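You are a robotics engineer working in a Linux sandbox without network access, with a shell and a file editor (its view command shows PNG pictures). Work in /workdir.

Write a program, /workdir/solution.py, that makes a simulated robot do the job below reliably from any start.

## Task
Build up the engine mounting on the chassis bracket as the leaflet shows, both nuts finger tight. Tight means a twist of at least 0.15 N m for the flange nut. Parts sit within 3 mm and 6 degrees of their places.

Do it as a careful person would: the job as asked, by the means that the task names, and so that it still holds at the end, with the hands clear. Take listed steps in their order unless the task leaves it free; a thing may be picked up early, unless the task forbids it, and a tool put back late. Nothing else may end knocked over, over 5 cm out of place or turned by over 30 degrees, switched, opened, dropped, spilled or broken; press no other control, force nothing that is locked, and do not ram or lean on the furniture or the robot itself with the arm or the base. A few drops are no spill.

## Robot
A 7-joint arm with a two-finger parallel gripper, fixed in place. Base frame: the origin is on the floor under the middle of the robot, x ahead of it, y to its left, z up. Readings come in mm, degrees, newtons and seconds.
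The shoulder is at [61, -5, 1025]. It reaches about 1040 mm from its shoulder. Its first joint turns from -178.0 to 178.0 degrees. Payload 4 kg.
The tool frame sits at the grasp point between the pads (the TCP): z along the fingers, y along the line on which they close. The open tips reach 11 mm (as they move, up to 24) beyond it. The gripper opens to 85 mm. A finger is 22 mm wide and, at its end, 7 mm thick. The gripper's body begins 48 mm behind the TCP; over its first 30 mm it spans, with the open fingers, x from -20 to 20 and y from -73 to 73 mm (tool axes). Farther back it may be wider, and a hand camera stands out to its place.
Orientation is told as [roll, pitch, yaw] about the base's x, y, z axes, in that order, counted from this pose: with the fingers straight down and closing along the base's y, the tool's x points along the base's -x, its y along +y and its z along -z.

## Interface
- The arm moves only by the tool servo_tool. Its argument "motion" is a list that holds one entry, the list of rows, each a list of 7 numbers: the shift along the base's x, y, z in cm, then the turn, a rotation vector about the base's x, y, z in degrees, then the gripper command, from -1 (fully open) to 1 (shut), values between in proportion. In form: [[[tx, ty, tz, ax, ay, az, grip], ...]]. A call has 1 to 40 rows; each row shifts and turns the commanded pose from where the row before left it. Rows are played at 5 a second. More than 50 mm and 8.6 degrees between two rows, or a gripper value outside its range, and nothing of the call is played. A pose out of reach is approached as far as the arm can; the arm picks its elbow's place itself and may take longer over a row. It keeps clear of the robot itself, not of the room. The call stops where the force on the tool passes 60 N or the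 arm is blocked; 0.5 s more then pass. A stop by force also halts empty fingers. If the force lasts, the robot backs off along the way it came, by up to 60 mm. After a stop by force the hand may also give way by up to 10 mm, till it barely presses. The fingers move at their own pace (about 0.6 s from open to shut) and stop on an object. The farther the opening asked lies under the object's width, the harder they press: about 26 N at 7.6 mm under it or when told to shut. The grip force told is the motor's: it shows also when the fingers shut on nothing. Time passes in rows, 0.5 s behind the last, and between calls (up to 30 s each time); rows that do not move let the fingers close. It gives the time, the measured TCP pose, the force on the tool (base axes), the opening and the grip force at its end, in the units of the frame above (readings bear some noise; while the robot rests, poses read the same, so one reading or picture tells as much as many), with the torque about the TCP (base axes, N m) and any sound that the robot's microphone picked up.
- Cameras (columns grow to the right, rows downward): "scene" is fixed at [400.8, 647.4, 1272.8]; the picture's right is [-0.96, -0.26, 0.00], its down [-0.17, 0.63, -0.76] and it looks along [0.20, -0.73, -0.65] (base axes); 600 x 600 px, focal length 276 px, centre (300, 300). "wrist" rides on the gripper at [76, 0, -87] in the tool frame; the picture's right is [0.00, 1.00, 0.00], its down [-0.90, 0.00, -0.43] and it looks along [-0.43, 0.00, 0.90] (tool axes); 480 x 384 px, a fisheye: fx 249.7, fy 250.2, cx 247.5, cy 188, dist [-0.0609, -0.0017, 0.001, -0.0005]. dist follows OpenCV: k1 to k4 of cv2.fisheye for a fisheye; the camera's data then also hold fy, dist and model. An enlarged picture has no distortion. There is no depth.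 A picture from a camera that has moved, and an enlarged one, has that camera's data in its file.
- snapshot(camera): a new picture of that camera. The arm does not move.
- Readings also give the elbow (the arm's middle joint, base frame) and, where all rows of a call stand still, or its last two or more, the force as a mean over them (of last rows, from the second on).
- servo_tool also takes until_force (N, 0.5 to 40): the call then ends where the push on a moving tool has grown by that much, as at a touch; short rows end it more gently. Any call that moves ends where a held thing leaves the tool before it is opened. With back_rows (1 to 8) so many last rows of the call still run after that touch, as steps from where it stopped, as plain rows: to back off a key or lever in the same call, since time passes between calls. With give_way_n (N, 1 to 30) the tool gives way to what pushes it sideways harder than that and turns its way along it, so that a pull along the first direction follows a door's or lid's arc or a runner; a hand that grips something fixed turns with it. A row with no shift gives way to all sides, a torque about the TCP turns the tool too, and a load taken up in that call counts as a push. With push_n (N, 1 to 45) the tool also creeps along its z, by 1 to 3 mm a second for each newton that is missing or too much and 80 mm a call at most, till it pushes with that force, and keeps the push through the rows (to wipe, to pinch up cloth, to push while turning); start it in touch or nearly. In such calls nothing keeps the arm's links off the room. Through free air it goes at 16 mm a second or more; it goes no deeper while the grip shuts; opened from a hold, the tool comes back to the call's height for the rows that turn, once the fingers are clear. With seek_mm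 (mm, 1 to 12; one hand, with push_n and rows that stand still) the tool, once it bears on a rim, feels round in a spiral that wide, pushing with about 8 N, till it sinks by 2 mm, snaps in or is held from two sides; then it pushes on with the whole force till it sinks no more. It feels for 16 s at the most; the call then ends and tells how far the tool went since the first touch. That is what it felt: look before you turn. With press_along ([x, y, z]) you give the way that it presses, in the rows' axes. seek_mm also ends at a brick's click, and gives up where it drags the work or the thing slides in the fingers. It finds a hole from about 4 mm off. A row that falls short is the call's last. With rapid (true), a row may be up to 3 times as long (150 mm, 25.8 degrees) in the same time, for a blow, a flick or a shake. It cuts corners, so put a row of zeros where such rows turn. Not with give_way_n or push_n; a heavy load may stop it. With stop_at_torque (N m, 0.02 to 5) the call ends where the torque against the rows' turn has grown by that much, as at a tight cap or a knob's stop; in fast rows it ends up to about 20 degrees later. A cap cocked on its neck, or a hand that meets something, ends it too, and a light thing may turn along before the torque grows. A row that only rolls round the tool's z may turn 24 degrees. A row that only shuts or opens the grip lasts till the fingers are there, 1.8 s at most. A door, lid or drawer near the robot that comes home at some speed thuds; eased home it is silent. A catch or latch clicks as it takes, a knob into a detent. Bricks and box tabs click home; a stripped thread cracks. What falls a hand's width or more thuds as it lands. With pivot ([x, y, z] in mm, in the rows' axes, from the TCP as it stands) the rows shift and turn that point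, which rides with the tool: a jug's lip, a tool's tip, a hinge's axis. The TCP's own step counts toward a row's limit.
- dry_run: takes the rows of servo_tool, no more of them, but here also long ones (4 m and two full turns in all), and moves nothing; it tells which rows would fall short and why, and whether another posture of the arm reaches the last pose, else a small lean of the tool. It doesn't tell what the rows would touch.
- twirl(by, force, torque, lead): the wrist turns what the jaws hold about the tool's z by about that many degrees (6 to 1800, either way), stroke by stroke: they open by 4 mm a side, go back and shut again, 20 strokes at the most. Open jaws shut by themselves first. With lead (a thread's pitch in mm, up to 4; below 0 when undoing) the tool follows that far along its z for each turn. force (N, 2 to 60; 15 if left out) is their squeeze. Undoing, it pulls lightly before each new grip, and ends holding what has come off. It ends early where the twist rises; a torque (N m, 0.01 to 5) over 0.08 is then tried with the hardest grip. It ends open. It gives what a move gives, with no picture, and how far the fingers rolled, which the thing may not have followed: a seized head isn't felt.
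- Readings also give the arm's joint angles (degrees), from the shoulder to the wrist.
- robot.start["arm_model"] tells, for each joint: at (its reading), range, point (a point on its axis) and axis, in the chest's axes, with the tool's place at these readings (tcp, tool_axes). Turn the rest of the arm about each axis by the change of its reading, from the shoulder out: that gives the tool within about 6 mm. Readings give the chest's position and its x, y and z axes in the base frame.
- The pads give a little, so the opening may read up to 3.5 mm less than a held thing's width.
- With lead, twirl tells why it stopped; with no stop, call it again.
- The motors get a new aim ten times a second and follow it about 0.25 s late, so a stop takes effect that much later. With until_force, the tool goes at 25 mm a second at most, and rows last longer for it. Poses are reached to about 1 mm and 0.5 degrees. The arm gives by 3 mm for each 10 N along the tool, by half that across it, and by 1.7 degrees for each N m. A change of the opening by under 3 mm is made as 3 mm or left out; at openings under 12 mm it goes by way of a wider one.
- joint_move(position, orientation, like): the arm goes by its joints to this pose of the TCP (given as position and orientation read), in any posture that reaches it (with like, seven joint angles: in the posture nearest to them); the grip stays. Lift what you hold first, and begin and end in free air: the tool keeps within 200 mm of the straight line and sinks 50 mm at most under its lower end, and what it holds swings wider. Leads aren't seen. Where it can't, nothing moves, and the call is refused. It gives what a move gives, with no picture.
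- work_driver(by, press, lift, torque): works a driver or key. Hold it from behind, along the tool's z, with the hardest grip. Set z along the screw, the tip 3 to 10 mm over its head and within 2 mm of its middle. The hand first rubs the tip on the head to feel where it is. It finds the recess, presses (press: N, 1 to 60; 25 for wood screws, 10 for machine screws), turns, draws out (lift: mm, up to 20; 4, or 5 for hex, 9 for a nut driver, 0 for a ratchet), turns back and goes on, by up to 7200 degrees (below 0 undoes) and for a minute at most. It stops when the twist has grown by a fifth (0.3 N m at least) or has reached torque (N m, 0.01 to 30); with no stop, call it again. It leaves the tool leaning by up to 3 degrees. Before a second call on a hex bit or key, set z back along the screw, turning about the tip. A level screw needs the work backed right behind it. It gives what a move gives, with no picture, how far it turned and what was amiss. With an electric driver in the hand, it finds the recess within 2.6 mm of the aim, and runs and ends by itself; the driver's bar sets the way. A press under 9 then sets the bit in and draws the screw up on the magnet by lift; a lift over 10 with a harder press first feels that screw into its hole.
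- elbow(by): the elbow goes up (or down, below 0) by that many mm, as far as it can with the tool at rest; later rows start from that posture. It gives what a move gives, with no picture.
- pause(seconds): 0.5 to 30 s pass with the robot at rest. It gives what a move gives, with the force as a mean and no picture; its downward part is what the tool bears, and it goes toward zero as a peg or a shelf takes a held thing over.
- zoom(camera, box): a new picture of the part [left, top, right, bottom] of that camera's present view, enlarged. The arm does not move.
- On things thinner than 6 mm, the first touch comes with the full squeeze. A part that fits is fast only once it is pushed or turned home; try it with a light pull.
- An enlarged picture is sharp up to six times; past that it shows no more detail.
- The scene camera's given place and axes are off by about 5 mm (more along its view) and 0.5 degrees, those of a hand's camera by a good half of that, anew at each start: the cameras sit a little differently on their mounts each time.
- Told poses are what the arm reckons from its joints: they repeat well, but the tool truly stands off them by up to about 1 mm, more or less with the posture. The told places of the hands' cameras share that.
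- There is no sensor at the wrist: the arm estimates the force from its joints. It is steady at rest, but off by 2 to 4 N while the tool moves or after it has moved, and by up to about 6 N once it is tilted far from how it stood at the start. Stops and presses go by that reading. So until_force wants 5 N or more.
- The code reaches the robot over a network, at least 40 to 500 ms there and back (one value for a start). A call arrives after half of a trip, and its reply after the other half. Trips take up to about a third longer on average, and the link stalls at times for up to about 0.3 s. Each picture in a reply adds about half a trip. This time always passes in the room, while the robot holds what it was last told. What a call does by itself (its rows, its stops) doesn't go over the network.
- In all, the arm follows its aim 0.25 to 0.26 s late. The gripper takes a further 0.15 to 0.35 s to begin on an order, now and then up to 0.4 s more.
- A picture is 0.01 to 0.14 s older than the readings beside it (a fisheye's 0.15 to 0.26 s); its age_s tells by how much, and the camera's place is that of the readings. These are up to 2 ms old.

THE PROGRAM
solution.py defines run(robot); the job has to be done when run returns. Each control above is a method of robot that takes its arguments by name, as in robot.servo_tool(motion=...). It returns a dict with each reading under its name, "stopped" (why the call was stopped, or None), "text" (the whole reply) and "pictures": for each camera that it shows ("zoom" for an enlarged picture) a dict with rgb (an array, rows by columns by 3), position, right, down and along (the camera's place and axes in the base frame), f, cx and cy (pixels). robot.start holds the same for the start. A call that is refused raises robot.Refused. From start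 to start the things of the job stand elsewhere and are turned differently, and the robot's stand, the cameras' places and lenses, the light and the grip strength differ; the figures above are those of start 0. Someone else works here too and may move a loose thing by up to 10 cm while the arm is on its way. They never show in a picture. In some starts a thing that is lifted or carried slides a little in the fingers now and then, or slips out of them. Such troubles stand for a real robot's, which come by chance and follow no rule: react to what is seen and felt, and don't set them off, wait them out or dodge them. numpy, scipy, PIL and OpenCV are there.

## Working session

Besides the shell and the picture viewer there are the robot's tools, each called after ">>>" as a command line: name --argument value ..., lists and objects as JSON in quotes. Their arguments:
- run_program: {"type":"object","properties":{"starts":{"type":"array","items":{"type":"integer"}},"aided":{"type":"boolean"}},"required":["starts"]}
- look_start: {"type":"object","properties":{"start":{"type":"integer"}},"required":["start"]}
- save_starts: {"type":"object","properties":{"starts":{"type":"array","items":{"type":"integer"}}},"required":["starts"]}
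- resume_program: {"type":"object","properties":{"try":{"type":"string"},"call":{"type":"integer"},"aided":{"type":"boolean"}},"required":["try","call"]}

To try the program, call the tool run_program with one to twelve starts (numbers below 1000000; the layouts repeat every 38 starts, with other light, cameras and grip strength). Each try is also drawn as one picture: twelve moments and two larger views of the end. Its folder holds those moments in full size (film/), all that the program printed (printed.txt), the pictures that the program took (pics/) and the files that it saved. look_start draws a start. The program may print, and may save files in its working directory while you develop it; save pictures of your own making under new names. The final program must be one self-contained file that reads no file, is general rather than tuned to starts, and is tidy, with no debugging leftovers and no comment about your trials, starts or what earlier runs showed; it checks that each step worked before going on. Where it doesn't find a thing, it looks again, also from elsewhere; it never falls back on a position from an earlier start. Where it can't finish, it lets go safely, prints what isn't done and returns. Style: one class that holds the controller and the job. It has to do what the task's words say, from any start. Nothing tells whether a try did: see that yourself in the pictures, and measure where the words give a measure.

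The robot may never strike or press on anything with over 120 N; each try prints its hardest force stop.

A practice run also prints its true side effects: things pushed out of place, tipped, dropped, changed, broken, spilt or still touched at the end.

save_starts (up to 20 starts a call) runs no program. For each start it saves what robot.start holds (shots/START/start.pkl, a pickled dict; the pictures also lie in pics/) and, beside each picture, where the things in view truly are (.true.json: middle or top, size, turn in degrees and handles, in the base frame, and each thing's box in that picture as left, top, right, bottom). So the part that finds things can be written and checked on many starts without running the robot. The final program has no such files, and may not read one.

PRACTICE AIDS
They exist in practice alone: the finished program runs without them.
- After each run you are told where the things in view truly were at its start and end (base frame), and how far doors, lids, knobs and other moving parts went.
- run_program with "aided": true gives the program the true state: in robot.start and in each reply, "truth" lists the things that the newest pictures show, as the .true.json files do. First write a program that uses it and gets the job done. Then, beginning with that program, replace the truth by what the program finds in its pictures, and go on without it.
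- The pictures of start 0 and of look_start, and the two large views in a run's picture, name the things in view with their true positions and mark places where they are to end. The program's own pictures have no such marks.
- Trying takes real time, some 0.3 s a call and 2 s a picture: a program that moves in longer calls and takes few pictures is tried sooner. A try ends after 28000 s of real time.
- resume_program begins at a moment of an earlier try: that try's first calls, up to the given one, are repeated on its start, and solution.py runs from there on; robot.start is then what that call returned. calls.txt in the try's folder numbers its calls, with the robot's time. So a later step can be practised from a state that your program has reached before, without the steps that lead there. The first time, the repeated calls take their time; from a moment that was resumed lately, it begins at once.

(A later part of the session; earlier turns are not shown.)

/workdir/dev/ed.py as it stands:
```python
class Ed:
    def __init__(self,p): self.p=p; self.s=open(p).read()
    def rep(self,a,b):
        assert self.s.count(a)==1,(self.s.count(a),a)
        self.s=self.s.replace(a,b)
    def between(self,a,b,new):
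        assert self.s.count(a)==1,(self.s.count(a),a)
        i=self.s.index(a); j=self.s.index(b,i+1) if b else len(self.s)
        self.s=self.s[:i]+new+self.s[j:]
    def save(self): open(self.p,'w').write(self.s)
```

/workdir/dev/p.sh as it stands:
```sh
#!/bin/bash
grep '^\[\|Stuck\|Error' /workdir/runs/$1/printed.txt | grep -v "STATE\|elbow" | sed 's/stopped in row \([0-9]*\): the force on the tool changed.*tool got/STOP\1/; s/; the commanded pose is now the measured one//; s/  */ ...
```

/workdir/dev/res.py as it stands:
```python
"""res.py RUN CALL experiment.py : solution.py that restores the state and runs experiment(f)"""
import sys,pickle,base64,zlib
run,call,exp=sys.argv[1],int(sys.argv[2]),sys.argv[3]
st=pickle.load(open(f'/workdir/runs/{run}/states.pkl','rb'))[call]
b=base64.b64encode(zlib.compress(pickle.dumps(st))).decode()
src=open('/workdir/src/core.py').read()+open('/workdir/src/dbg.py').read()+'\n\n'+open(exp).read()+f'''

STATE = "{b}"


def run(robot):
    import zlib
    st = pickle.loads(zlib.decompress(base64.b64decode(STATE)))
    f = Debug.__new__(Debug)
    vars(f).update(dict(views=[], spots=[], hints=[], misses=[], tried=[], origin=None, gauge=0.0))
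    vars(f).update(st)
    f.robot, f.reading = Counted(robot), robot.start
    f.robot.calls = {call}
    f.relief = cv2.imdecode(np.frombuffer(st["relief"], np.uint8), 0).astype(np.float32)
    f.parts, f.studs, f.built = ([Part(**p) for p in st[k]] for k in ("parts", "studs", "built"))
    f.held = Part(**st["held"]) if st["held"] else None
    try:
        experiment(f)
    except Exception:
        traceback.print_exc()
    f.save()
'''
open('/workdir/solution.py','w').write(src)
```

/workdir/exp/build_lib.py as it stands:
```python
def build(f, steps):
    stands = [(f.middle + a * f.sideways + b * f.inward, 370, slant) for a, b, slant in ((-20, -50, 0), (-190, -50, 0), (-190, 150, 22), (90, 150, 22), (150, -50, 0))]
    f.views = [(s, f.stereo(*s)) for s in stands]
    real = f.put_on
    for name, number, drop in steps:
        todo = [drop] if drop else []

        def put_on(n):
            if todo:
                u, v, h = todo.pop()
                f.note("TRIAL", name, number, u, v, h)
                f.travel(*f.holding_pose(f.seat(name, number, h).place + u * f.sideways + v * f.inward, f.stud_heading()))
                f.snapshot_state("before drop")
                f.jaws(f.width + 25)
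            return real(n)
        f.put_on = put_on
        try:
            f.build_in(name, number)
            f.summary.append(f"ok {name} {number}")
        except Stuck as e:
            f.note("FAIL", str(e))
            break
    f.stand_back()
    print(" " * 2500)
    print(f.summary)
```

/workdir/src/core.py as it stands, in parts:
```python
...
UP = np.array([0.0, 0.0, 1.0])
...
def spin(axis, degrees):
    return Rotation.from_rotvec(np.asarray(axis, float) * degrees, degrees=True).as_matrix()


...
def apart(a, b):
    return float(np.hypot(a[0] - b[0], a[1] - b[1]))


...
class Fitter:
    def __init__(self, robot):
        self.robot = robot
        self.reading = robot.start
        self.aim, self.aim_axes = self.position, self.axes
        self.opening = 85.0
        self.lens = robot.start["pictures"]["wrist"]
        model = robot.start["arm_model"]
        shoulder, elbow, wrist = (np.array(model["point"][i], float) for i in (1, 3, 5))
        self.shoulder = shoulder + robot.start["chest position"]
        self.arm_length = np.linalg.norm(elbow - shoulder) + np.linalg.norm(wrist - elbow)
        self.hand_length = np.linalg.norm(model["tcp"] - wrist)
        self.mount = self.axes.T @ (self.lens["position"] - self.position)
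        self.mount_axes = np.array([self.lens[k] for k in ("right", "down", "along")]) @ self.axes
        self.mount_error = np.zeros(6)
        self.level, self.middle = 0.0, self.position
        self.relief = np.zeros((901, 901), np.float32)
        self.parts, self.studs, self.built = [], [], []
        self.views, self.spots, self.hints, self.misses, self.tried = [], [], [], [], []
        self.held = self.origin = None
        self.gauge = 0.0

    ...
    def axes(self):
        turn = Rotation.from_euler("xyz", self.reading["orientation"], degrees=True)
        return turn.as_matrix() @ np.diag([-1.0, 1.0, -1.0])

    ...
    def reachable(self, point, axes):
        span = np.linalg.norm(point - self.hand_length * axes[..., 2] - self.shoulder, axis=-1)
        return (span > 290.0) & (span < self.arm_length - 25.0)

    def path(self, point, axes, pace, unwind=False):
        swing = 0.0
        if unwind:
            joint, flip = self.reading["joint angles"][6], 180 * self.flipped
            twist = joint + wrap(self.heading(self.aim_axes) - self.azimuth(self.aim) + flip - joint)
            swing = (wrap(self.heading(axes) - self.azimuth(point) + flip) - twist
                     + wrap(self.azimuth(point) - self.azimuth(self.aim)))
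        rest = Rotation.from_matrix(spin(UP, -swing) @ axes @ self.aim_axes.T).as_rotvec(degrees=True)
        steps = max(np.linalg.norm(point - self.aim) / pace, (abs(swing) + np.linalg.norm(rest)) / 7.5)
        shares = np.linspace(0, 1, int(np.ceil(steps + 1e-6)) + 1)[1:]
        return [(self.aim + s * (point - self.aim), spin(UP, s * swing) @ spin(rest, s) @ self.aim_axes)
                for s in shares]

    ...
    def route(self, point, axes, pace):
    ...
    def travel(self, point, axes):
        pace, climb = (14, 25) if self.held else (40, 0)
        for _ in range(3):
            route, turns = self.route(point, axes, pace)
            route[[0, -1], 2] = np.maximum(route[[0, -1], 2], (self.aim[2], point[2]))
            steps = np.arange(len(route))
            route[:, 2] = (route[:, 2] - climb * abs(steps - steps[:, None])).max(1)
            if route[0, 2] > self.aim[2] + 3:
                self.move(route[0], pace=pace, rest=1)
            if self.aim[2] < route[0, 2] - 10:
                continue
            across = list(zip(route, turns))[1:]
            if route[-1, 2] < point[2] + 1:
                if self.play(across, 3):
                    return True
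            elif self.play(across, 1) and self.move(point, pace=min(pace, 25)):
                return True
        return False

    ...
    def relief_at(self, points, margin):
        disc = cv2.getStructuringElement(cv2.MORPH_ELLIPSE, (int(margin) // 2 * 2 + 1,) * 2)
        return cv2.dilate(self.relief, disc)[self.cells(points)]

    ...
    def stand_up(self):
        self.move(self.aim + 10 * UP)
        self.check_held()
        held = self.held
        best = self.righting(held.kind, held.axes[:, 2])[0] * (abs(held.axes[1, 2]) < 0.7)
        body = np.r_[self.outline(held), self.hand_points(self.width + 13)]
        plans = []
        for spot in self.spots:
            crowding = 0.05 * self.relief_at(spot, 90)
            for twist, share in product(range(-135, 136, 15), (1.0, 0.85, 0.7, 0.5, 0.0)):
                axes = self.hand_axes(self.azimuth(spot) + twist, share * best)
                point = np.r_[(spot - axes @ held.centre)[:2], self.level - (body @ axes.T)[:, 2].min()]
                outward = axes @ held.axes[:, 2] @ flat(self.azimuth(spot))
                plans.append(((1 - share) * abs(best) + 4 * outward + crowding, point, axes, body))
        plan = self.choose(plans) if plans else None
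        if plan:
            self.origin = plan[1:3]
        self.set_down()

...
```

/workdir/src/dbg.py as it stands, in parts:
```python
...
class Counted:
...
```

View /workdir/start0/pics/000_scene.png

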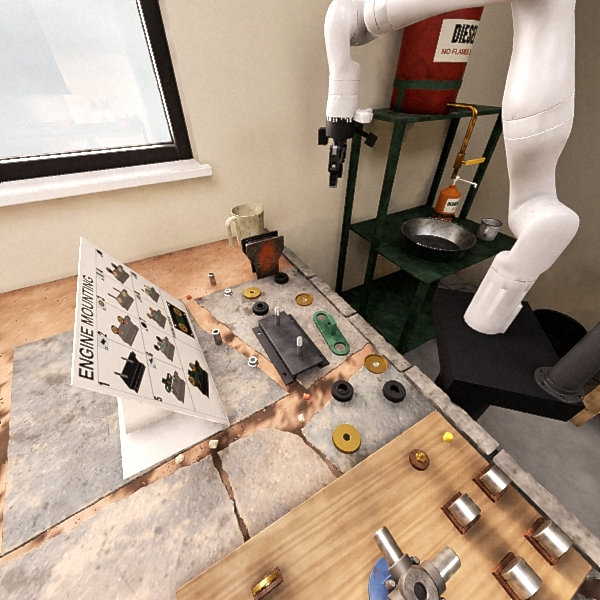

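```bash
cd /workdir; dev/p.sh 022_start10 220 | grep -n "short\|set_down\|plan\|TRIAL\|route" | head -70; echo; dev/p.sh 024_start10 220 | grep -n "short\|set_down\|plan\|TRIAL\|route" | head -70
```

```text
1:[67] TRIAL sleeve 130 -40 55 30
3:[106] plan sleeve [830.04 47.44 719.58] tilt 0.0 reach 769 twist 126 (-26, 18, 16)
4:[extra] servo_tool {'out of reach, approached as far as the arm can': 'row 4 (row 4: joint 4 at its end (1 is at the shoulder); short by 4.0 mm and 6.0 degrees)'}
5:[110] short [823.1 55.7 953.53] [774.3 25.7 952.2] None [1.8, 70.0, 13.8, 2.3, -14.6, 104.3, 19.7] [-0.2, -1.3, 0.2]
6:[extra] servo_tool {'out of reach, approached as far as the arm can': 'row 1 (row 1: joint 4 at its end (1 is at the shoulder); short by 3.0 mm and 5.0 degrees)'}
7:[111] short [823.1 55.7 952.2] [773.2 26. 953.2] None [1.9, 69.6, 13.8, 3.2, -14.6, 103.9, 21.1] [1.1, -2.0, -0.5]
8:[extra] servo_tool {'out of reach, approached as far as the arm can': 'row 1 (row 1: joint 4 at its end (1 is at the shoulder); short by 3.0 mm and 4.0 degrees)'}
9:[112] short [823.1 55.7 953.2] [773.2 27. 952.1] None [2.0, 69.6, 13.7, 3.4, -14.6, 103.8, 22.3] [-0.1, -1.9, -1.2]
11:[117] plan sleeve [786.32 202.08 719.58] tilt 0.0 reach 752 twist 4 (15, 18, 16)
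20:[177] plan sleeve [460.15 316.58 727.77] tilt 89.33 reach 511 twist -28 (55, 18, 9)
25:[201] set_down [779.16 188.47 758.41] lean -31.77 tilt 172.06
27:[extra] servo_tool {'out of reach, approached as far as the arm can': 'row 7 (row 7: joint 4 at its end (1 is at the shoulder); short by 1.0 mm and 3.0 degrees)'}
28:[222] short [727.92 184.01 885.48] [765.2 185.7 885.5] None [7.3, 76.9, 26.8, 1.5, -45.5, 100.6, -94.1] [0.6, -1.7, -1.0]
29:[extra] servo_tool {'out of reach, approached as far as the arm can': 'row 1 (row 1: joint 4 at its end (1 is at the shoulder); short by 1.0 mm and 3.0 degrees)'}
30:[223] short [727.92 184.01 885.5 ] [762.6 185.5 884.8] None [8.0, 76.4, 28.5, 2.5, -46.1, 100.7, -91.5] [1.1, -1.1, -0.4]
31:[extra] servo_tool {'out of reach, approached as far as the arm can': 'row 1 (row 1: joint 4 at its end (1 is at the shoulder); short by 1.0 mm and 3.0 degrees)'}
32:[224] short [727.92 184.01 885.48] [760.3 185.1 885.1] None [8.4, 76.3, 29.8, 2.3, -46.3, 101.2, -89.0] [0.5, -1.7, -0.2]
33:[extra] servo_tool {'out of reach, approached as far as the arm can': 'row 2 (row 2: joint 4 at its end (1 is at the shoulder); short by 4.0 mm and 3.0 degrees)'}
34:[227] short [673.17 303.6 885.48] [749.9 195.3 885.1] None [10.8, 76.1, 42.0, 1.8, -55.4, 103.1, -83.1] [0.5, -2.5, 0.5]
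37:[252] plan sleeve [787.78 199.72 719.65] tilt 0.17 reach 753 twist -4 (15, 18, 16)
42:[268] set_down [780.22 200.52 769.06] lean 15.18 tilt nan
44:[278] TRIAL nut 130 40 50 55
46:[290] plan nut [762.21 98.99 719.58] tilt 0.0 reach 707 twist 112 (-10, 21, 16)
56:[380] plan nut [480.59 387.18 732.27] tilt 103.7 reach 573 twist 24 (55, 21, 16)
63:[400] set_down [754.87 115.12 744.34] lean -42.0 tilt 8.3
67:[446] plan nut [761.12 97.75 719.42] tilt 1.02 reach 706 twist 23 (5, 21, 16)
72:[467] set_down [758.16 98.77 752.23] lean 5.02 tilt nan
74:[478] TRIAL rubber up 0 -42 80 0
76:[491] plan rubber up [672.85 104.84 719.58] tilt 0.0 reach 620 twist -70 (0, 48, 16)
85:[557] plan rubber up [518.89 164.33 742.75] tilt 171.08 reach 486 twist -13 (7, 48, 16)
90:[580] set_down [672.03 96.82 757.69] lean -21.0 tilt 143.07
94:[626] plan rubber up [673. 112.28 741.09] tilt 179.76 reach 621 twist 38 (55, 48, 9)
99:[649] set_down [671.96 89.41 761.59] lean -33.6 tilt 92.0
103:[699] plan rubber up [670.5 93.44 742.87] tilt 90.05 reach 615 twist 76 (-15, 48, 16)
110:[720] set_down [666.72 99.94 747.6 ] lean 50.0 tilt 24.94
112:[extra] servo_tool {'out of reach, approached as far as the arm can': 'row 9 (row 9: joint 5, 7 at its end (1 is at the shoulder); short by 3.0 mm and 7.0 degrees)'}
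116:[796] plan rubber up [670.9 102.57 719.36] tilt 0.34 reach 617 twist -28 (0, 48, 16)
121:[816] set_down [671.98 105.16 748.3 ] lean 0.3 tilt 0.0
123:[826] TRIAL cup up 40 -85 70 0
125:[837] plan cup up [594.42 42.54 719.58] tilt 0.0 reach 533 twist 85 (0, 56, 16)
132:[extra] servo_tool {'out of reach, approached as far as the arm can': 'row 5 (row 5: joint 4 at its end (1 is at the shoulder); short by 20.0 mm and 0.0 degrees)'}
133:[883] short [321.15 121.02 870.78] [325.7 140.6 870.6] None [-9.3, 11.1, -42.7, 144.7, 52.9, 11.8, -56.0] [1.1, -1.7, -0.1]
134:[extra] servo_tool {'out of reach, approached as far as the arm can': 'row 1 (row 1: joint 4 at its end (1 is at the shoulder); short by 18.0 mm and 0.0 degrees)'}
135:[884] short [321.15 121.02 870.78] [325.3 138.2 871.4] None [-20.1, 13.7, -55.5, 144.6, 62.0, 15.3, -65.1] [0.4, -1.9, 1.7]
136:[extra] servo_tool {'out of reach, approached as far as the arm can': 'row 1 (row 1: joint 4 at its end (1 is at the shoulder); short by 10.0 mm and 0.0 degrees)'}
137:[885] short [321.15 121.02 871.4 ] [324.9 129.7 871.9] None [-36.6, 32.2, -86.0, 144.9, 78.0, 38.6, -84.1] [0.0, -2.7, -1.7]
140:[907] plan cup up [493.67 208.04 724.38] tilt 10.12 reach 480 twist 2 (-10, 56, 16)
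145:[926] set_down [593.79 43.03 742.24] lean 0.72 tilt nan

2:[227] plan sleeve [830.04 47.28 719.58] tilt 0.0 reach 769 twist -54 (26, 18, 16)
6:[246] TRIAL sleeve 0 18 -12 100
7:[246] route 21 bow -54.34 top 150.62
15:[296] plan sleeve [608.06 203.08 755.28] tilt 8.24 reach 583 twist -32 (18, 18, 16)
20:[317] route 7 bow -0.0 top 152.53
30:[363] plan sleeve [786.41 202.25 719.58] tilt 0.0 reach 752 twist 4 (15, 18, 16)
34:[383] TRIAL sleeve 1 -40 -38 70
35:[383] route 18 bow -70.99 top 112.44
43:[432] plan sleeve [548.8 226.43 747.76] tilt 0.25 reach 538 twist 32 (0, 18, 16)
48:[454] route 15 bow -0.0 top 148.46
58:[495] plan rubber up [672.66 104.77 719.58] tilt 0.0 reach 619 twist -10 (0, 48, 16)
62:[512] TRIAL rubber up 0 -10 -14 100
63:[512] route 8 bow -17.68 top 129.82
71:[562] plan rubber up [636.39 53.33 740.97] tilt 179.87 reach 576 twist 59 (48, 48, 16)
76:[587] set_down [775.05 212.72 760.26] lean -42.0 tilt 90.82
77:[587] route 23 bow -0.0 top 70.86
79:[extra] servo_tool {'out of reach, approached as far as the arm can': 'row 5 (row 5: joint 4 at its end (1 is at the shoulder); short by 1.0 mm and 6.0 degrees)'}
80:[606] short [724.96 183.53 892.05] [765.8 206.6 891.5] None [30.7, 78.5, 42.2, 3.2, -8.2, 98.7, 92.9] [-0.8, -1.7, -2.0]
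81:[extra] servo_tool {'out of reach, approached as far as the arm can': 'row 1 (row 1: joint 4 at its end (1 is at the shoulder); short by 1.0 mm and 5.0 degrees)'}
82:[607] short [724.96 183.53 892.05] [764.6 205.4 892.4] None [30.7, 78.0, 41.9, 4.0, -8.4, 98.4, 92.3] [-0.6, -1.2, -1.9]
83:[extra] servo_tool {'out of reach, approached as far as the arm can': 'row 1 (row 1: joint 4 at its end (1 is at the shoulder); short by 1.0 mm and 5.0 degrees)'}
84:[608] short [724.96 183.53 892.4 ] [763.1 204.6 891.6] None [30.2, 78.4, 42.6, 2.6, -9.6, 99.6, 91.4] [-0.4, -2.7, -0.6]
85:[extra] servo_tool {'out of reach, approached as far as the arm can': 'row 1 (row 1: joint 4 at its end (1 is at the shoulder); short by 5.0 mm and 5.0 degrees)'}
86:[609] short [677.19 294.7 891.6 ] [761.3 205.3 891.9] None [30.3, 78.2, 42.9, 3.1, -10.3, 99.7, 90.9] [-0.4, -0.7, -0.6]
87:[extra] servo_tool {'out of reach, approached as far as the arm can': 'row 1 (row 1: joint 4 at its end (1 is at the shoulder); short by 4.0 mm and 4.0 degrees)'}
88:[611] short [677.19 294.7 891.9 ] [759.4 205.4 891.2] None [29.9, 78.4, 42.7, 2.1, -10.6, 100.5, 89.9] [-0.2, -2.1, -1.5]
89:[extra] servo_tool {'out of reach, approached as far as the arm can': 'row 1 (row 1: joint 4 at its end (1 is at the shoulder); short by 4.0 mm and 4.0 degrees)'}
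90:[612] short [677.19 294.7 891.2 ] [756.8 205.6 890.9] None [29.8, 78.1, 42.3, 2.4, -10.9, 100.8, 88.6] [-0.2, -2.9, -1.4]
91:[extra] servo_tool {'out of reach, approached as far as the arm can': 'row 2 (row 2: joint 4 at its end (1 is at the shoulder); short by 4.0 mm and 6.0 degrees)'}
92:[614] short [629.31 156.31 890.9 ] [748.8 202.1 890.8] None [28.8, 77.7, 47.0, 2.1, -18.2, 102.7, 85.3] [0.1, -1.2, -2.8]
93:[extra] servo_tool {'out of reach, approached as far as the arm can': 'row 20 (row 20: joint 6 at its end (1 is at the shoulder); short by 2.0 mm and 5.0 degrees)'}
94:[627] short [742.86 63.86 889.78] [672.4 121.8 889.6] None [22.6, 76.2, 69.2, 8.6, -49.0, 117.8, -130.9] [-2.0, -1.9, -1.4]
97:[650] plan rubber up [779.14 207.43 742.44] tilt 89.91 reach 747 twist 29 (55, 22, 16)
104:[671] set_down [672.17 109.37 766.07] lean 0.0 tilt 90.0
105:[671] route 24 bow -0.0 top 82.98
110:[733] plan rubber up [685.62 107.88 742.99] tilt 90.22 reach 633 twist 15 (40, 48, 16)
117:[756] set_down [780.36 207.36 748.96] lean -42.0 tilt 8.46
118:[756] route 27 bow 32.47 top 92.86
120:[extra] servo_tool {'out of reach, approached as far as the arm can': 'row 5 (row 5: joint 4 at its end (1 is at the shoulder); short by 0.0 mm and 4.0 degrees)'}
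121:[777] short [726.55 183.94 881.82] [770.7 201.9 880.6] None [28.7, 80.6, -20.7, 1.8, 53.9, 97.9, 91.4] [-1.5, -2.7, -1.1]
122:[extra] servo_tool {'out of reach, approached as far as the arm can': 'row 1 (row 1: joint 4 at its end (1 is at the shoulder); short by 1.0 mm and 5.0 degrees)'}
123:[778] short [726.55 183.94 881.82] [769. 201.9 879.8] None [28.7, 80.8, -20.8, 1.1, 53.7, 98.4, 90.8] [-0.3, -3.3, -1.9]
124:[extra] servo_tool {'out of reach, approached as far as the arm can': 'row 1 (row 1: joint 4 at its end (1 is at the shoulder); short by 2.0 mm and 4.0 degrees)'}
125:[779] short [726.55 183.94 881.82] [767.2 200. 881.2] None [28.3, 80.0, -19.7, 2.5, 52.0, 98.3, 89.4] [-1.3, -2.3, -2.8]
126:[extra] servo_tool {'out of reach, approached as far as the arm can': 'row 1 (row 1: joint 4 at its end (1 is at the shoulder); short by 5.0 mm and 4.0 degrees)'}
127:[780] short [678.79 295.12 881.2 ] [765.2 200.7 879.9] None [28.0, 79.7, -20.1, 3.2, 51.5, 98.3, 88.1] [-0.3, -1.7, -0.6]
128:[extra] servo_tool {'out of reach, approached as far as the arm can': 'row 1 (row 1: joint 4 at its end (1 is at the shoulder); short by 5.0 mm and 4.0 degrees)'}
129:[781] short [678.79 295.12 879.9 ] [762.5 201.9 880.4] None [28.1, 79.9, -20.2, 2.4, 51.3, 99.0, 87.5] [-1.5, -2.7, -2.3]
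130:[extra] servo_tool {'out of reach, approached as far as the arm can': 'row 1 (row 1: joint 4 at its end (1 is at the shoulder); short by 5.0 mm and 4.0 degrees)'}
131:[782] short [678.79 295.12 880.4 ] [760.3 202.1 879.6] None [28.0, 79.7, -20.4, 2.8, 51.0, 99.3, 86.3] [-0.3, -1.0, -0.9]
132:[extra] servo_tool {'out of reach, approached as far as the arm can': 'row 2 (row 2: joint 4 at its end (1 is at the shoulder); short by 4.0 mm and 5.0 degrees)'}
133:[784] short [630.9 156.73 879.6 ] [752.4 199. 879.8] None [26.8, 78.9, -21.9, 3.2, 49.2, 100.6, 83.0] [-1.2, -1.4, -2.1]
136:[814] plan rubber up [787.13 202.22 719.94] tilt 0.18 reach 753 twist -132 (-15, 48, 16)
137:[extra] servo_tool {'out of reach, approached as far as the arm can': 'row 7 (row 7: joint 4 at its end (1 is at the shoulder); short by 3.0 mm and 3.0 degrees)'}
138:[821] short [784.63 197.21 953.53] [744.1 172.5 952.2] None [15.1, 69.9, 35.3, 2.0, -34.1, 106.6, -36.4] [0.1, -2.5, -1.3]
139:[extra] servo_tool {'out of reach, approached as far as the arm can': 'row 1 (row 1: joint 4 at its end (1 is at the shoulder); short by 3.0 mm and 3.0 degrees)'}
140:[822] short [784.63 197.21 952.2 ] [743.7 173.2 951.8] None [15.1, 69.9, 36.6, 2.1, -35.6, 106.7, -39.2] [-1.8, -0.5, -0.9]
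141:[extra] servo_tool {'out of reach, approached as far as the arm can': 'row 1 (row 1: joint 4 at its end (1 is at the shoulder); short by 3.0 mm and 3.0 degrees)'}
142:[823] short [784.63 197.21 951.8 ] [743. 173.1 951.3] None [15.2, 69.7, 37.5, 2.8, -36.9, 106.5, -42.1] [-1.6, -3.2, -2.7]
145:[857] plan rubber up [787.28 202.41 720.09] tilt 0.16 reach 753 twist 47 (15, 48, 16)
150:[879] route 16 bow -47.65 top 131.13
159:[916] plan rubber up [633.81 363.94 719.58] tilt 0.0 reach 679 twist -3 (0, 48, 16)
163:[936] TRIAL rubber up 1 30 -30 100
164:[936] route 13 bow 0.0 top 129.93
172:[992] plan rubber up [502.25 278.94 751.44] tilt 27.8 reach 523 twist -12 (24, 48, 16)
177:[1010] route 14 bow -0.0 top 131.41
186:[1047] plan foot [480.85 145.39 719.58] tilt 0.0 reach 444 twist -81 (0, 12, 16)
190:[1065] TRIAL foot 0 5 -25 100
191:[1065] route 10 bow 0.0 top 152.03
```

```bash
cd /workdir; cp src/core.py dev/core_024.py; python - <<'E'
import sys; sys.path.insert(0,'dev')
from ed import Ed
e=Ed('src/core.py')
e.rep('''        return (span > 290.0) & (span < self.arm_length - 25.0)
''','''        return (span > 290.0) & (span < self.arm_length)

    def ceiling(self, point, axes):
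        wrist = point - self.hand_length * axes[..., 2] - self.shoulder
        spare = self.arm_length ** 2 - (wrist[..., :2] ** 2).sum(-1)
        return point[..., 2] - wrist[..., 2] + np.sqrt(np.maximum(spare, 0))
''')
e.rep("np.linalg.norm(elbow - shoulder) + np.linalg.norm(wrist - elbow)","np.linalg.norm(elbow - shoulder) + np.linalg.norm(wrist - elbow) - 25.0")
e.rep('''        rest = Rotation.from_matrix(spin(UP, -swing) @ axes @ self.aim_axes.T).as_rotvec(degrees=True)
''','''        rest = Rotation.from_matrix(axes @ spin(UP, swing) @ self.aim_axes.T).as_rotvec(degrees=True)
''')
e.rep('''        return [(self.aim + s * (point - self.aim), spin(UP, s * swing) @ spin(rest, s) @ self.aim_axes)
''','''        return [(self.aim + s * (point - self.aim), spin(rest, s) @ self.aim_axes @ spin(UP, -s * swing))
''')
e.rep('''        pace, climb = (14, 25) if self.held else (40, 0)
''','''        pace = 14 if self.held else 40
''')
e.rep('''            steps = np.arange(len(route))
            route[:, 2] = (route[:, 2] - climb * abs(steps - steps[:, None])).max(1)
''','''            if not self.held:
                route[:, 2] = np.maximum(route[:, 2], np.minimum(route[:, 2].max(), self.ceiling(route, turns)))
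            steps = np.arange(len(route))
            route[:, 2] = (route[:, 2] - 25 * abs(steps - steps[:, None])).max(1)
''')
e.rep('''            crowding = 0.05 * self.relief_at(spot, 90)
''','''            crowding = 0.05 * self.relief_at(spot, 90) + 0.15 * max(apart(spot, self.shoulder) - 630, 0)
''')
e.save()
e=Ed('dev/res.py')
e.rep('''    f.robot, f.reading = Counted(robot), robot.start
''','''    f.robot, f.reading = Counted(robot), robot.start
    f.arm_length -= 25.0 * ({int(run[:3])} < 25)
''')
e.save()
E
cat > exp/b2.py <<'E'


def experiment(f):
    build(f, [("rubber down", 0, (12, -14, 100)), ("rubber down", 1, (-30, -30, 105)), ("cup down", 0, (-14, -14, 100)), ("cup down", 1, (25, -32, 105)), ("nut", 0, (8, -8, 100)), ("nut", 1, (-35, -20, 110))])
E
cat exp/build_lib.py exp/b2.py > exp/tmp.py; python dev/res.py 020_start10 325 exp/tmp.py
```

```text
(no output)
```

>>> resume_program --try "020_start10" --call 325

```text
start 10: the program ran to its end; ended at 2024 s after 970 calls; force stops 0; side effects: none; picture: runs/025_start10/film.png
truly, at the start (base frame, mm): 
truly, at the end (base frame, mm): rubber cushion middle [546.0, 282.0, 762.0], turned -89.0 degrees; rubber cushion middle [546.0, 282.0, 784.0], turned 149.0 degrees; cup washer middle [628.0, 199.0, 794.0], turned 2.0 degrees; cup washer middle [547.0, 282.0, 752.0], turned -74.0 degrees; rubber cushion middle [629.0, 200.0, 784.0], turned 8.0 degrees; cup washer middle [546.0, 282.0, 794.0], turned 65.0 degrees; engine arm middle [588.0, 241.0, 795.0], turned -45.0 degrees; flange nut middle [558.0, 243.0, 784.0], turned -83.0 degrees; flange nut middle [628.0, 199.0, 805.0], turned -24.0 degrees; chassis bracket middle [587.0, 240.0, 764.0], turned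 -45.0 degrees; tile chip middle [507.0, 370.0, 724.0], turned -3.0 degrees; pebble middle [505.0, 419.0, 724.0], turned -58.0 degrees; rusty mount middle [772.0, -65.0, 789.0], turned 45.0 degrees; grease nipple middle [282.0, 445.0, 753.0], turned -135.0 degrees; dust cap middle [227.0, 390.0, 742.0], turned -135.0 degrees; pebble middle [653.0, 512.0, 725.0], turned 8.0 degrees
75 cpu 9.84
[1906] detect 
[1906] FAIL no plan nut [558.65 243.22 776.89] 0.49
[1919] exam16 nut [558.6  243.23 783.89] -> [558.77 243.33 783.47] tilt 0.83 score 0.78 cpu 10.56
[1935] detect 
[1935] FAIL no plan nut [558.86 243.38 776.47] 0.83
[1949] exam17 nut [558.77 243.33 783.47] -> [558.66 243.14 783.64] tilt 0.48 score 0.75 cpu 10.49
[1964] detect 
[1964] FAIL no plan nut [558.71 243.1  776.64] 0.48
[1978] exam18 nut [558.66 243.14 783.64] -> [558.68 243.16 784.  ] tilt 0.38 score 0.77 cpu 9.87
[1993] detect 
[1993] FAIL no plan nut [558.71 243.2  777.  ] 0.38
[2007] exam19 nut [558.68 243.16 784.  ] -> [558.71 243.19 783.92] tilt 0.68 score 0.78 cpu 10.08
[2022] detect 
[2022] FAIL no plan nut [558.8  243.2  776.92] 0.68
[2022] FAIL the nut could not be put in
Traceback (most recent call last):
  File "solution.py", line 1375, in run
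    experiment(f)
    ~~~~~~~~~~^^^
  File "solution.py", line 1356, in experiment
    build(f, [("rubber down", 0, (12, -14, 100)), ("rubber down", 1, (-30, -30, 105)), ("cup down", 0, (-14, -14, 100)), ("cup down", 1, (25, -32, 105)), ("nut", 0, (8, -8, 100)), ("nut", 1, (-35, -20, 110))])
    ~~~~~^^^^^^^^^^^^^^^^^^^^^^^^^^^^^^^^^^^^^^^^^^^^^^^^^^^^^^^^^^^^^^^^^^^^^^^^^^^^^^^^^^^^^^^^^^^^^^^^^^^^^^^^^^^^^^^^^^^^^^^^^^^^^^^^^^^^^^^^^^^^^^^^^^^^^^^^^^^^^^^^^^^^^^^^^^^^^^^^^^^^^^^^^^^^^^^^^^^^^^^^
  File "solution.py", line 1350, in build
    f.stand_back()
    ~~~~~~~~~~~~^^
  File "solution.py", line 1133, in stand_back
    self.move(np.r_[self.aim[:2], max(self.aim[2], self.level + 200)], pace=20)
    ~~~~~~~~~^^^^^^^^^^^^^^^^^^^^^^^^^^^^^^^^^^^^^^^^^^^^^^^^^^^^^^^^^^^^^^^^^^
  File "solution.py", line 195, in move
    return self.play(self.path(point, self.aim_axes if axes is None else axes, pace), rest, **options)
           ~~~~~~~~~^^^^^^^^^^^^^^^^^^^^^^^^^^^^^^^^^^^^^^^^^^^^^^^^^^^^^^^^^^^^^^^^^^^^^^^^^^^^^^^^^^
  File "solution.py", line 1211, in play
    ok = super().play(poses, rest, **options)
  File "solution.py", line 187, in play
    poses, self.reading = poses[40:], self.robot.servo_tool(motion=[rows], **options)
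                                      ~~~~~~~~~~~~~~~~~~~~~^^^^^^^^^^^^^^^^^^^^^^^^^^
  File "solution.py", line 1169, in call
    r = method(**k)
Refused: -1.0070588235294116 is not a number from -1 to 1
```

```bash
cd /workdir; dev/p.sh 025_start10 200 | grep -v "  fit\|jaws\|detect" | head -130
```

```text
[489] plan rubber down [677.8 -43.94 719.58] tilt 0.0 reach 616 twist 134 (-20, 48, 16)
[500] fit0 rubber down 0.8 shift [ 0.33 -0.22 -0.12]  w 64.0
[509] fit1 rubber down 0.6 shift [-0.31 -0.19 0.11]  w 45.6
[510] TRIAL rubber down 0 12 -14 100
[510] route 30 bow -0.0 top 180.86
[523] DROPPED rubber down [ 32.98 -50.22 131.72]
[525] fit2 rubber down 0.31 shift [ 1.13 -0.72 2.39]  w 71.2
[525] sits rubber down 0 53 False
[532] changes0 [575. 135. 735. 852.]
[548] exam0 rubber down [575.12 134.75 735.4 ] -> [573.93 134.63 730.2 ] tilt 179.98 score 0.9 cpu 14.9
[569] plan rubber down [573.92 134.63 741.2 ] tilt 179.98 reach 530 twist 25 (55, 48, 16)
[577] fit3 rubber down 0.91 shift [0.02 0.02 0.03]  w 64.0
[589] fit4 rubber down 0.8 shift [-0.08 -0.39 -0.11] turn [ 0. 0. -0.] w 45.1
[592] fit5 rubber down 0.91 shift [ 1.07 0.34 -0.93] turn [-0.04 0.67 -0. ] w 45.1
[592] set_down [665.1 -29.92 759.37] lean -42.0 tilt 83.59
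[592] route 46 bow -18.54 top 136.85
[613] unflip [36.9, 48.5, 35.4, 99.5, -146.3, -21.3, -94.7]
[647] exam1 rubber down [676.94 -44.8 743.88] -> [676.56 -50.7 742.72] tilt 89.91 score 0.71 cpu 13.31
[666] plan rubber down [669.18 -42.54 742.7 ] tilt 89.91 reach 607 twist -44 (33, 48, 9)
[674] fit6 rubber down 0.62 shift [ 0.05 -0.13 0.04] turn [-0.03 0. 0.05] w 57.1
[686] fit7 rubber down 0.54 shift [ 0.08 -0.04 0.05] turn [ 0.34 -0. -0.52] w 44.7
[688] fit8 rubber down 0.53 shift [-0.1 -0.05 -0.1 ] turn [-0.05 0.06 0. ] w 44.7
[688] fit9 rubber down 0.53 shift [-0.1 -0.04 -0.11] turn [-0.04 0.04 0. ] w 44.7
[688] fit10 rubber down 0.53 shift [-0.05 -0.2 -0.15] turn [-0.09 0.13 0. ] w 44.7
[688] set_down [674.79 -29.49 749.76] lean 50.0 tilt 72.95
[688] route 9 bow -0.0 top 173.79
[720] exam2 rubber down [677.82 -44.67 743.24] -> [673.94 -21.06 730.46] tilt 0.24 score 0.85 cpu 13.19
[738] plan rubber down [673.99 -21.05 719.46] tilt 0.24 reach 611 twist 125 (-10, 48, 16)
[748] fit11 rubber down 0.78 shift [-0. -0.24 -0. ]  w 64.5
[759] fit12 rubber down 0.66 shift [ 0.04 -0.42 -0.01]  w 45.6
[760] placing 0.0 lean 9.99
[760] route 27 bow 21.78 top 140.75
[769] fit13 rubber down 0.72 shift [ 0.53 -0.2 0.2 ] turn [ 0.87 -0.03 0. ] w 45.6
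[775] fit14 rubber down 0.7 shift [-0.02 -0.18 -0.1 ] turn [0.11 0.11 0. ] w 45.6
[775] fit15 rubber down 0.7 shift [-0.02 -0.17 -0.09] turn [ 0.09 0.1 -0. ] w 45.6
[775] fit16 rubber down 0.7 shift [-0.04 -0.17 -0.07] turn [ 0.09 0.09 -0. ] w 45.6
[780] fit17 rubber down 0.71 shift [-0.88 0.24 0.33] turn [ 0.03 -0.1 0. ] w 45.6
[788] gap -0.79 [0.4, -0.3, -0.2] STOP18
[793] fit18 rubber down 0.81 shift [ 0.93 -0.48 -0.18]  w 69.9
[793] sits rubber down 0 53 True
[793] fit19 stud 0.75 shift [ 0.04 -0.07 -0. ]  w 69.9
[807] plan rubber down [318.24 325.06 719.58] tilt 0.0 reach 417 twist -42 (0, 48, 16)
[814] fit20 rubber down 0.82 shift [0.12 0.01 0. ]  w 64.0
[826] fit21 rubber down 0.77 shift [-0.14 0.11 -0. ] turn [ 0. 0. -0.] w 45.6
[827] TRIAL rubber down 1 -30 -30 105
[827] route 19 bow -73.33 top 143.82
[836] DROPPED rubber down [-34.32 -2.52 135.52]
[838] fit22 rubber down 0.17 shift [-0.32 -1.38 -2.3 ]  w 70.8
[838] sits rubber down 1 53 False
[845] changes1 [500. 193. 735. 797.]
[861] exam3 rubber down [500.49 193.4 735.39] -> [499. 194.91 730.44] tilt 179.78 score 0.93 cpu 13.31
[880] plan rubber down [499.04 194.93 741.44] tilt 179.78 reach 479 twist 40 (55, 48, 16)
[889] fit23 rubber down 0.89 shift [ 0.03 -0.03 0.04]  w 64.0
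[900] fit24 rubber down 0.84 shift [0.15 0.55 0.21] turn [ 0. -0. -0.] w 45.1
[903] fit25 rubber down 0.9 shift [ 0.24 0.12 -0.58] turn [-0.66 0.66 0. ] w 45.1
[903] set_down [329.33 340.27 759.2 ] lean -42.0 tilt 83.78
[903] route 18 bow -0.0 top 73.95
[931] exam4 rubber down [318.3 326.09 744.14] -> [319.05 320.75 742.74] tilt 89.96 score 0.71 cpu 12.47
[949] plan rubber down [325.52 329.65 742.73] tilt 89.96 reach 425 twist 2 (20, 48, 16)
[954] fit26 rubber down 0.7 shift [ 0.28 -0.27 0.1 ] turn [-0.04 0. 0.11] w 64.5
[966] fit27 rubber down 0.7 shift [-0.23 0.99 -0.08] turn [-0.03 0. 0.08] w 45.1
[969] fit28 rubber down 0.71 shift [ 0.17 -0.05 -0.24] turn [ 0.19 -0.06 -0. ] w 45.1
[969] set_down [324.92 326.25 747.8 ] lean -42.0 tilt 28.09
[969] route 15 bow -0.0 top 62.72
[998] exam5 rubber down [317.95 325.83 735.28] -> [324.26 327.14 730.57] tilt 0.3 score 0.86 cpu 11.41
[1015] plan rubber down [324.21 327.12 719.57] tilt 0.3 reach 422 twist 18 (0, 48, 16)
[1022] fit29 rubber down 0.84 shift [ 0.28 -0.12 -0. ]  w 64.5
[1030] fit30 rubber down 0.6 shift [-0.19 0.15 0. ]  w 45.1
[1032] placing 0.0 lean 0.12
[1032] route 18 bow 22.48 top 139.53
[1038] fit31 rubber down 0.75 shift [ 1.14 -0.21 -0.38] turn [-0.32 0.34 -0. ] w 45.1
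[1044] fit32 rubber down 0.75 shift [ 0.07 0.52 -0.12] turn [-0.08 0.01 -0. ] w 45.1
[1050] fit33 rubber down 0.76 shift [ 0.09 -0.41 0.21] turn [-0.01 0.01 0. ] w 45.1
[1059] gap 0.86 [-1.8, -2.3, -1.2] STOP17
[1065] fit34 rubber down 0.8 shift [-0.51 -0.29 -0.31]  w 69.9
[1065] sits rubber down 1 53 True
[1065] fit35 stud 0.73 shift [-0.19 -0.23 0. ]  w 69.9
[1079] plan cup down [421.55 416.56 719.58] tilt 0.0 reach 553 twist 0 (0, 55, 16)
[1086] fit36 cup down 0.93 shift [ 0.04 -0.54 0. ]  w 69.9
[1094] fit37 cup down 0.87 shift [-0.09 0.6 -0. ]  w 54.4
[1095] TRIAL cup down 0 -14 -14 100
[1095] route 24 bow -126.09 top 134.72
[1104] DROPPED cup down [ 47.68 -61.72 121.32]
[1107] fit38 cup down 0.41 shift [0.12 0.61 2.18]  w 70.3
[1107] sits cup down 0 70 False
[1114] changes2 [609. 90. 728. 765.]
[1131] exam6 cup down [608.85 90.06 727.79] -> [611.86 89.88 723.73] tilt 0.5 score 0.95 cpu 14.18
[1150] plan cup down [611.89 89.89 719.73] tilt 0.5 reach 557 twist 37 (0, 55, 16)
[1158] fit39 cup down 0.92 shift [ 0.21 -0.1 0. ]  w 71.2
[1169] fit40 cup down 0.88 shift [-0.18 -0.3 -0. ]  w 53.1
[1170] placing 0.0 lean 0.25
[1170] route 14 bow -0.0 top 135.07
[1177] fit41 cup down 0.93 shift [ 0.32 -0.45 0.09] turn [ 0.18 -0.6 -0. ] w 53.1
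[1181] fit42 cup down 0.92 shift [0.03 0.06 0.17] turn [0.03 0.14 0. ] w 53.1
[1184] gap 0.39 [-2.4, -2.0, 1.3] STOP12
[1190] fit43 cup down 0.94 shift [ 0.12 0.24 -0.28]  w 70.3
[1190] sits cup down 0 70 True
[1190] fit44 stud 0.75 shift [ 0.14 -0.06 0. ]  w 70.3
[1204] plan cup down [723. 46.26 719.58] tilt 0.0 reach 662 twist 126 (0, 55, 16)
[1214] fit45 cup down 0.96 shift [ 0.15 -0.13 0. ]  w 70.3
[1225] fit46 cup down 0.91 shift [ 0.02 1.08 -0. ]  w 54.8
[1226] TRIAL cup down 1 25 -32 105
[1226] route 25 bow 94.74 top 123.43
[1236] DROPPED cup down [-76.22 34.88 127.62]
[1239] fit47 cup down 0.27 shift [-0.46 -0.17 2.65]  w 70.8
[1239] sits cup down 1 70 False
[1246] changes3 [499. 261. 743. 406.] [733. 54. 720. 21.]
[1262] exam7 cup down [499.26 260.78 743.31] -> [492.11 261.99 740.07] tilt 38.9 score 0.91 cpu 15.67
[1282] plan cup down [494.18 263.41 736.96] tilt 38.9 reach 508 twist 2 (39, 55, 16)
[1290] fit48 cup down 0.94 shift [-0.04 -0.01 -0.03]  w 71.2
[1302] fit49 cup down 0.9 shift [-0.01 0.1 -0.01]  w 54.0
[1303] placing 0.0 lean 0.12
[1303] route 17 bow -0.0 top 135.96
[1311] fit50 cup down 0.9 shift [ 0.6 -0.49 0.02] turn [ 0.1 -0.07 -0. ] w 54.0
[1317] fit51 cup down 0.91 shift [ 0.05 -0.08 -0.24] turn [ 0.12 -0.03 -0. ] w 54.0
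[1320] gap 0.78 [-1.1, -1.0, -1.2] STOP12
[1326] fit52 cup down 0.95 shift [-0.38 -0.1 -0.51]  w 69.9
[1326] sits cup down 1 70 True
[1326] fit53 stud 0.76 shift [ 0.05 0.16 -0. ]  w 69.9
[1342] plan nut [762.11 98.78 719.58] tilt 0.0 reach 707 twist 2 (5, 21, 16)
[1348] fit54 nut 0.69 shift [-0.08 -0.06 -0.01]  w 36.8
[1356] fit55 nut 0.67 shift [0.03 0.28 0. ]  w 22.1
[1357] TRIAL nut 0 8 -8 100
[1357] route 14 bow 35.2 top 144.52
[1365] DROPPED nut [ 34.48 -39.92 130.82]
[1367] fit56 nut 0.15 shift [ 0.71 0.38 -0.31]  w 70.8
[1367] sits nut 0 86.8 False
[1374] changes4 [618. 200. 798. 391.]
[1390] exam8 nut [617.6 200.13 797.66] -> [616.14 200.12 810.05] tilt 32.97 score 0.68 cpu 12.72
[1408] plan nut [619.94 199.85 804.18] tilt 32.97 reach 593 twist -45 (30, 21, 16)
```

View /workdir/runs/025_start10/film.png

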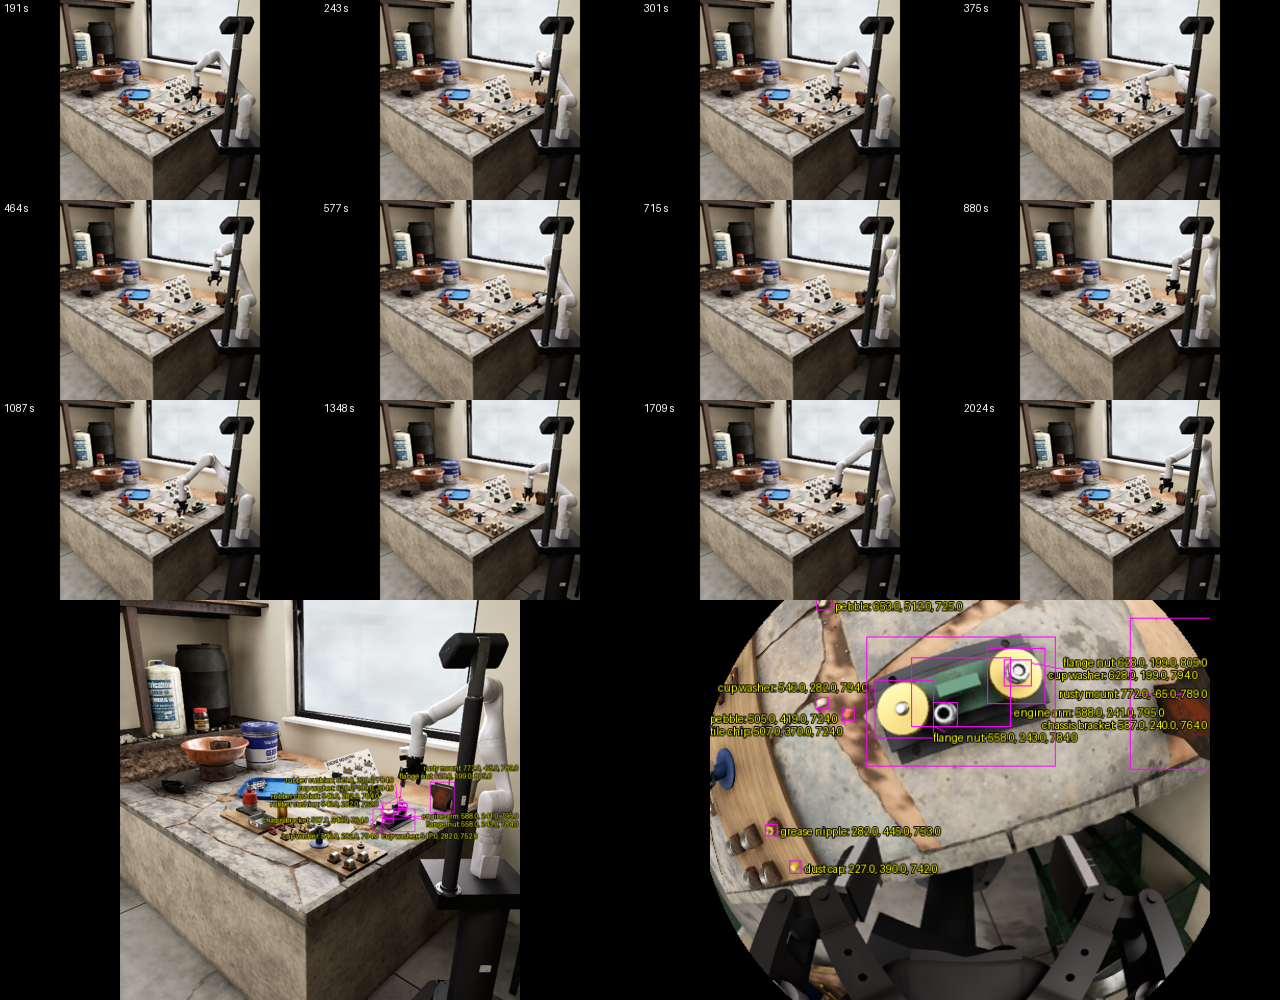

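```bash
cd /workdir; dev/p.sh 025_start10 200 | grep -v "  fit\|jaws\|detect" | grep -A22 "TRIAL nut 0" | tail -16; cat dev/base.py dev/exams.py
```

```text
[1408] plan nut [619.94 199.85 804.18] tilt 32.97 reach 593 twist -45 (30, 21, 16)
[1416] fit57 nut 0.69 shift [0.15 0.09 0.06]  w 37.6
[1427] fit58 nut 0.66 shift [-0.03 -0.08 0. ]  w 21.2
[1428] placing 0.0 lean 0.06
[1428] route 9 bow 0.0 top 142.57
[1434] fit59 nut 0.74 shift [ 0.54 -0.26 -0.42] turn [-0.27 -0.16 0. ] w 21.2
[1436] gap 0.19 [0.5, -1.0, -0.6] STOP7
[1442] fit60 nut 0.73 shift [-0. -0.11 -0.1 ]  w 69.9
[1442] sits nut 0 86.8 True
[1509] twirl 3.38 None 720.0 31.9
[1578] twirl 3.78 None 720.0 29.2
[1624] twirl 0.68 the twist at the wrist rose to the torque asked for 364.0 29.2
[1630] fit61 nut 0.7 shift [0.13 0.16 0.1 ]  w 70.3
[1630] sits nut 0 78 True
[1651] twirl -0.52 the twist at the wrist rose to the torque asked for 2.0 30.0
[1667] plan nut [595.89 557.93 719.58] tilt 0.0 reach 775 twist 3 (15, 21, 16)
import time, pickle
import numpy as np
from scipy.spatial.transform import Rotation as Rot
R0 = np.diag([-1.0, 1.0, -1.0])
def pose_R(o):
    return Rot.from_euler('xyz', o, degrees=True).as_matrix() @ R0
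class Arm:
    def __init__(s, robot):
        s.r = robot; s.last = robot.start; s.grip = -1.0; s.sync(); s.log = []
    def sync(s): s.cp = s.p; s.cR = s.R
    @property
    def p(s): return np.array(s.last['position'], float)
    @property
    def R(s): return pose_R(s.last['orientation'])
    def go(s, p, o=None, grip=None, step=40., show=True, settle=3, **kw):
        if grip is not None: s.grip = grip
        R = s.cR if o is None else pose_R(o)
        d = np.array(p, float) - s.cp
        rv = Rot.from_matrix(R @ s.cR.T).as_rotvec(degrees=True)
        n = int(max(1, np.ceil(np.linalg.norm(d) / step), np.ceil(np.linalg.norm(rv) / 8)))
        rows = [[*(d / n / 10), *(rv / n), s.grip]] * n + [[0, 0, 0, 0, 0, 0, s.grip]] * settle
        rows = [[float(x) for x in r] for r in rows]
        t = time.time()
        s.last = s.r.servo_tool(motion=[rows], **kw)
        s.cp = np.array(p, float); s.cR = R
        if s.last['stopped']: s.sync()
        if show: print('go', np.round(p, 1), o, '->', s.last['position'], s.last['orientation'], s.last['force'], s.last['gripper_width'], s.last['stopped'], 't', s.last['time'], s.last['joint angles'])
        return s.last
    def cam(s):
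        R = s.R
        return s.p + R @ np.array([76., 0, -87]), R @ np.array([[0, 1, 0], [-.9028, 0, -.4302], [-.4302, 0, .9028]]).T
    def zoom(s, box, tag=None):
        r = s.r.zoom(camera='wrist', box=box)
        pic = dict(r['pictures']['zoom']); pic['tag'] = tag; pic['tcp'] = s.p; pic['ori'] = s.last['orientation']; pic['width'] = s.last['gripper_width']; pic['joints'] = s.last['joint angles']
        s.log.append(pic)
        return pic
    def zoom_at(s, P, half, tag=None):
        C, Rc = s.cam()
        c = (np.array(P, float) - C) @ Rc
        r = np.hypot(c[0], c[1]); t = np.arctan2(r, c[2]); k = [-0.0609, -0.0017, 0.001, -0.0005]
        sc = t * (1 + k[0]*t**2 + k[1]*t**4 + k[2]*t**6 + k[3]*t**8) / max(r, 1e-9)
        u, v = 247.5 + 249.7 * c[0] * sc, 188 + 250.2 * c[1] * sc
        h = half / np.linalg.norm(c) * 250
        box = [int(max(0, u - h)), int(max(0, v - h)), int(min(480, u + h)), int(min(384, v + h))]
        return s.zoom(box, tag)
    def save(s): pickle.dump(s.log, open('log.pkl', 'wb'))
from h import *
run=sys.argv[1]
f=fitter(0); L=pickle.load(open(f'/workdir/runs/{run}/log.pkl','rb'))
idx=[int(a) for a in sys.argv[2:]] or range(len(L['exams']))
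size=300 if len(idx)<=4 else 200
ims=[]
for i in idx:
    name,spot,pics,b,truth,_=L['exams'][i]
    for p in pics:
        im=cv2.resize(p['rgb'],(size,size),interpolation=cv2.INTER_AREA); k=size/np.array(p['rgb'].shape[1::-1])
        pts,_=f.visible_creases(b['kind'],b['place'],b['axes'],p)
        for q in (f.project(p,b['place']+pts@b['axes'].T)+.5)*k-.5: cv2.circle(im,tuple(np.round(q*8).astype(int)),4,(255,0,255),-1,cv2.LINE_AA,3)
        cv2.putText(im,f"{i} {b['kind']} {b['score']:.2f}",(2,14),0,0.5,(0,255,0),1); ims.append(im)
montage(ims,4 if len(idx)<=4 else 8)
```

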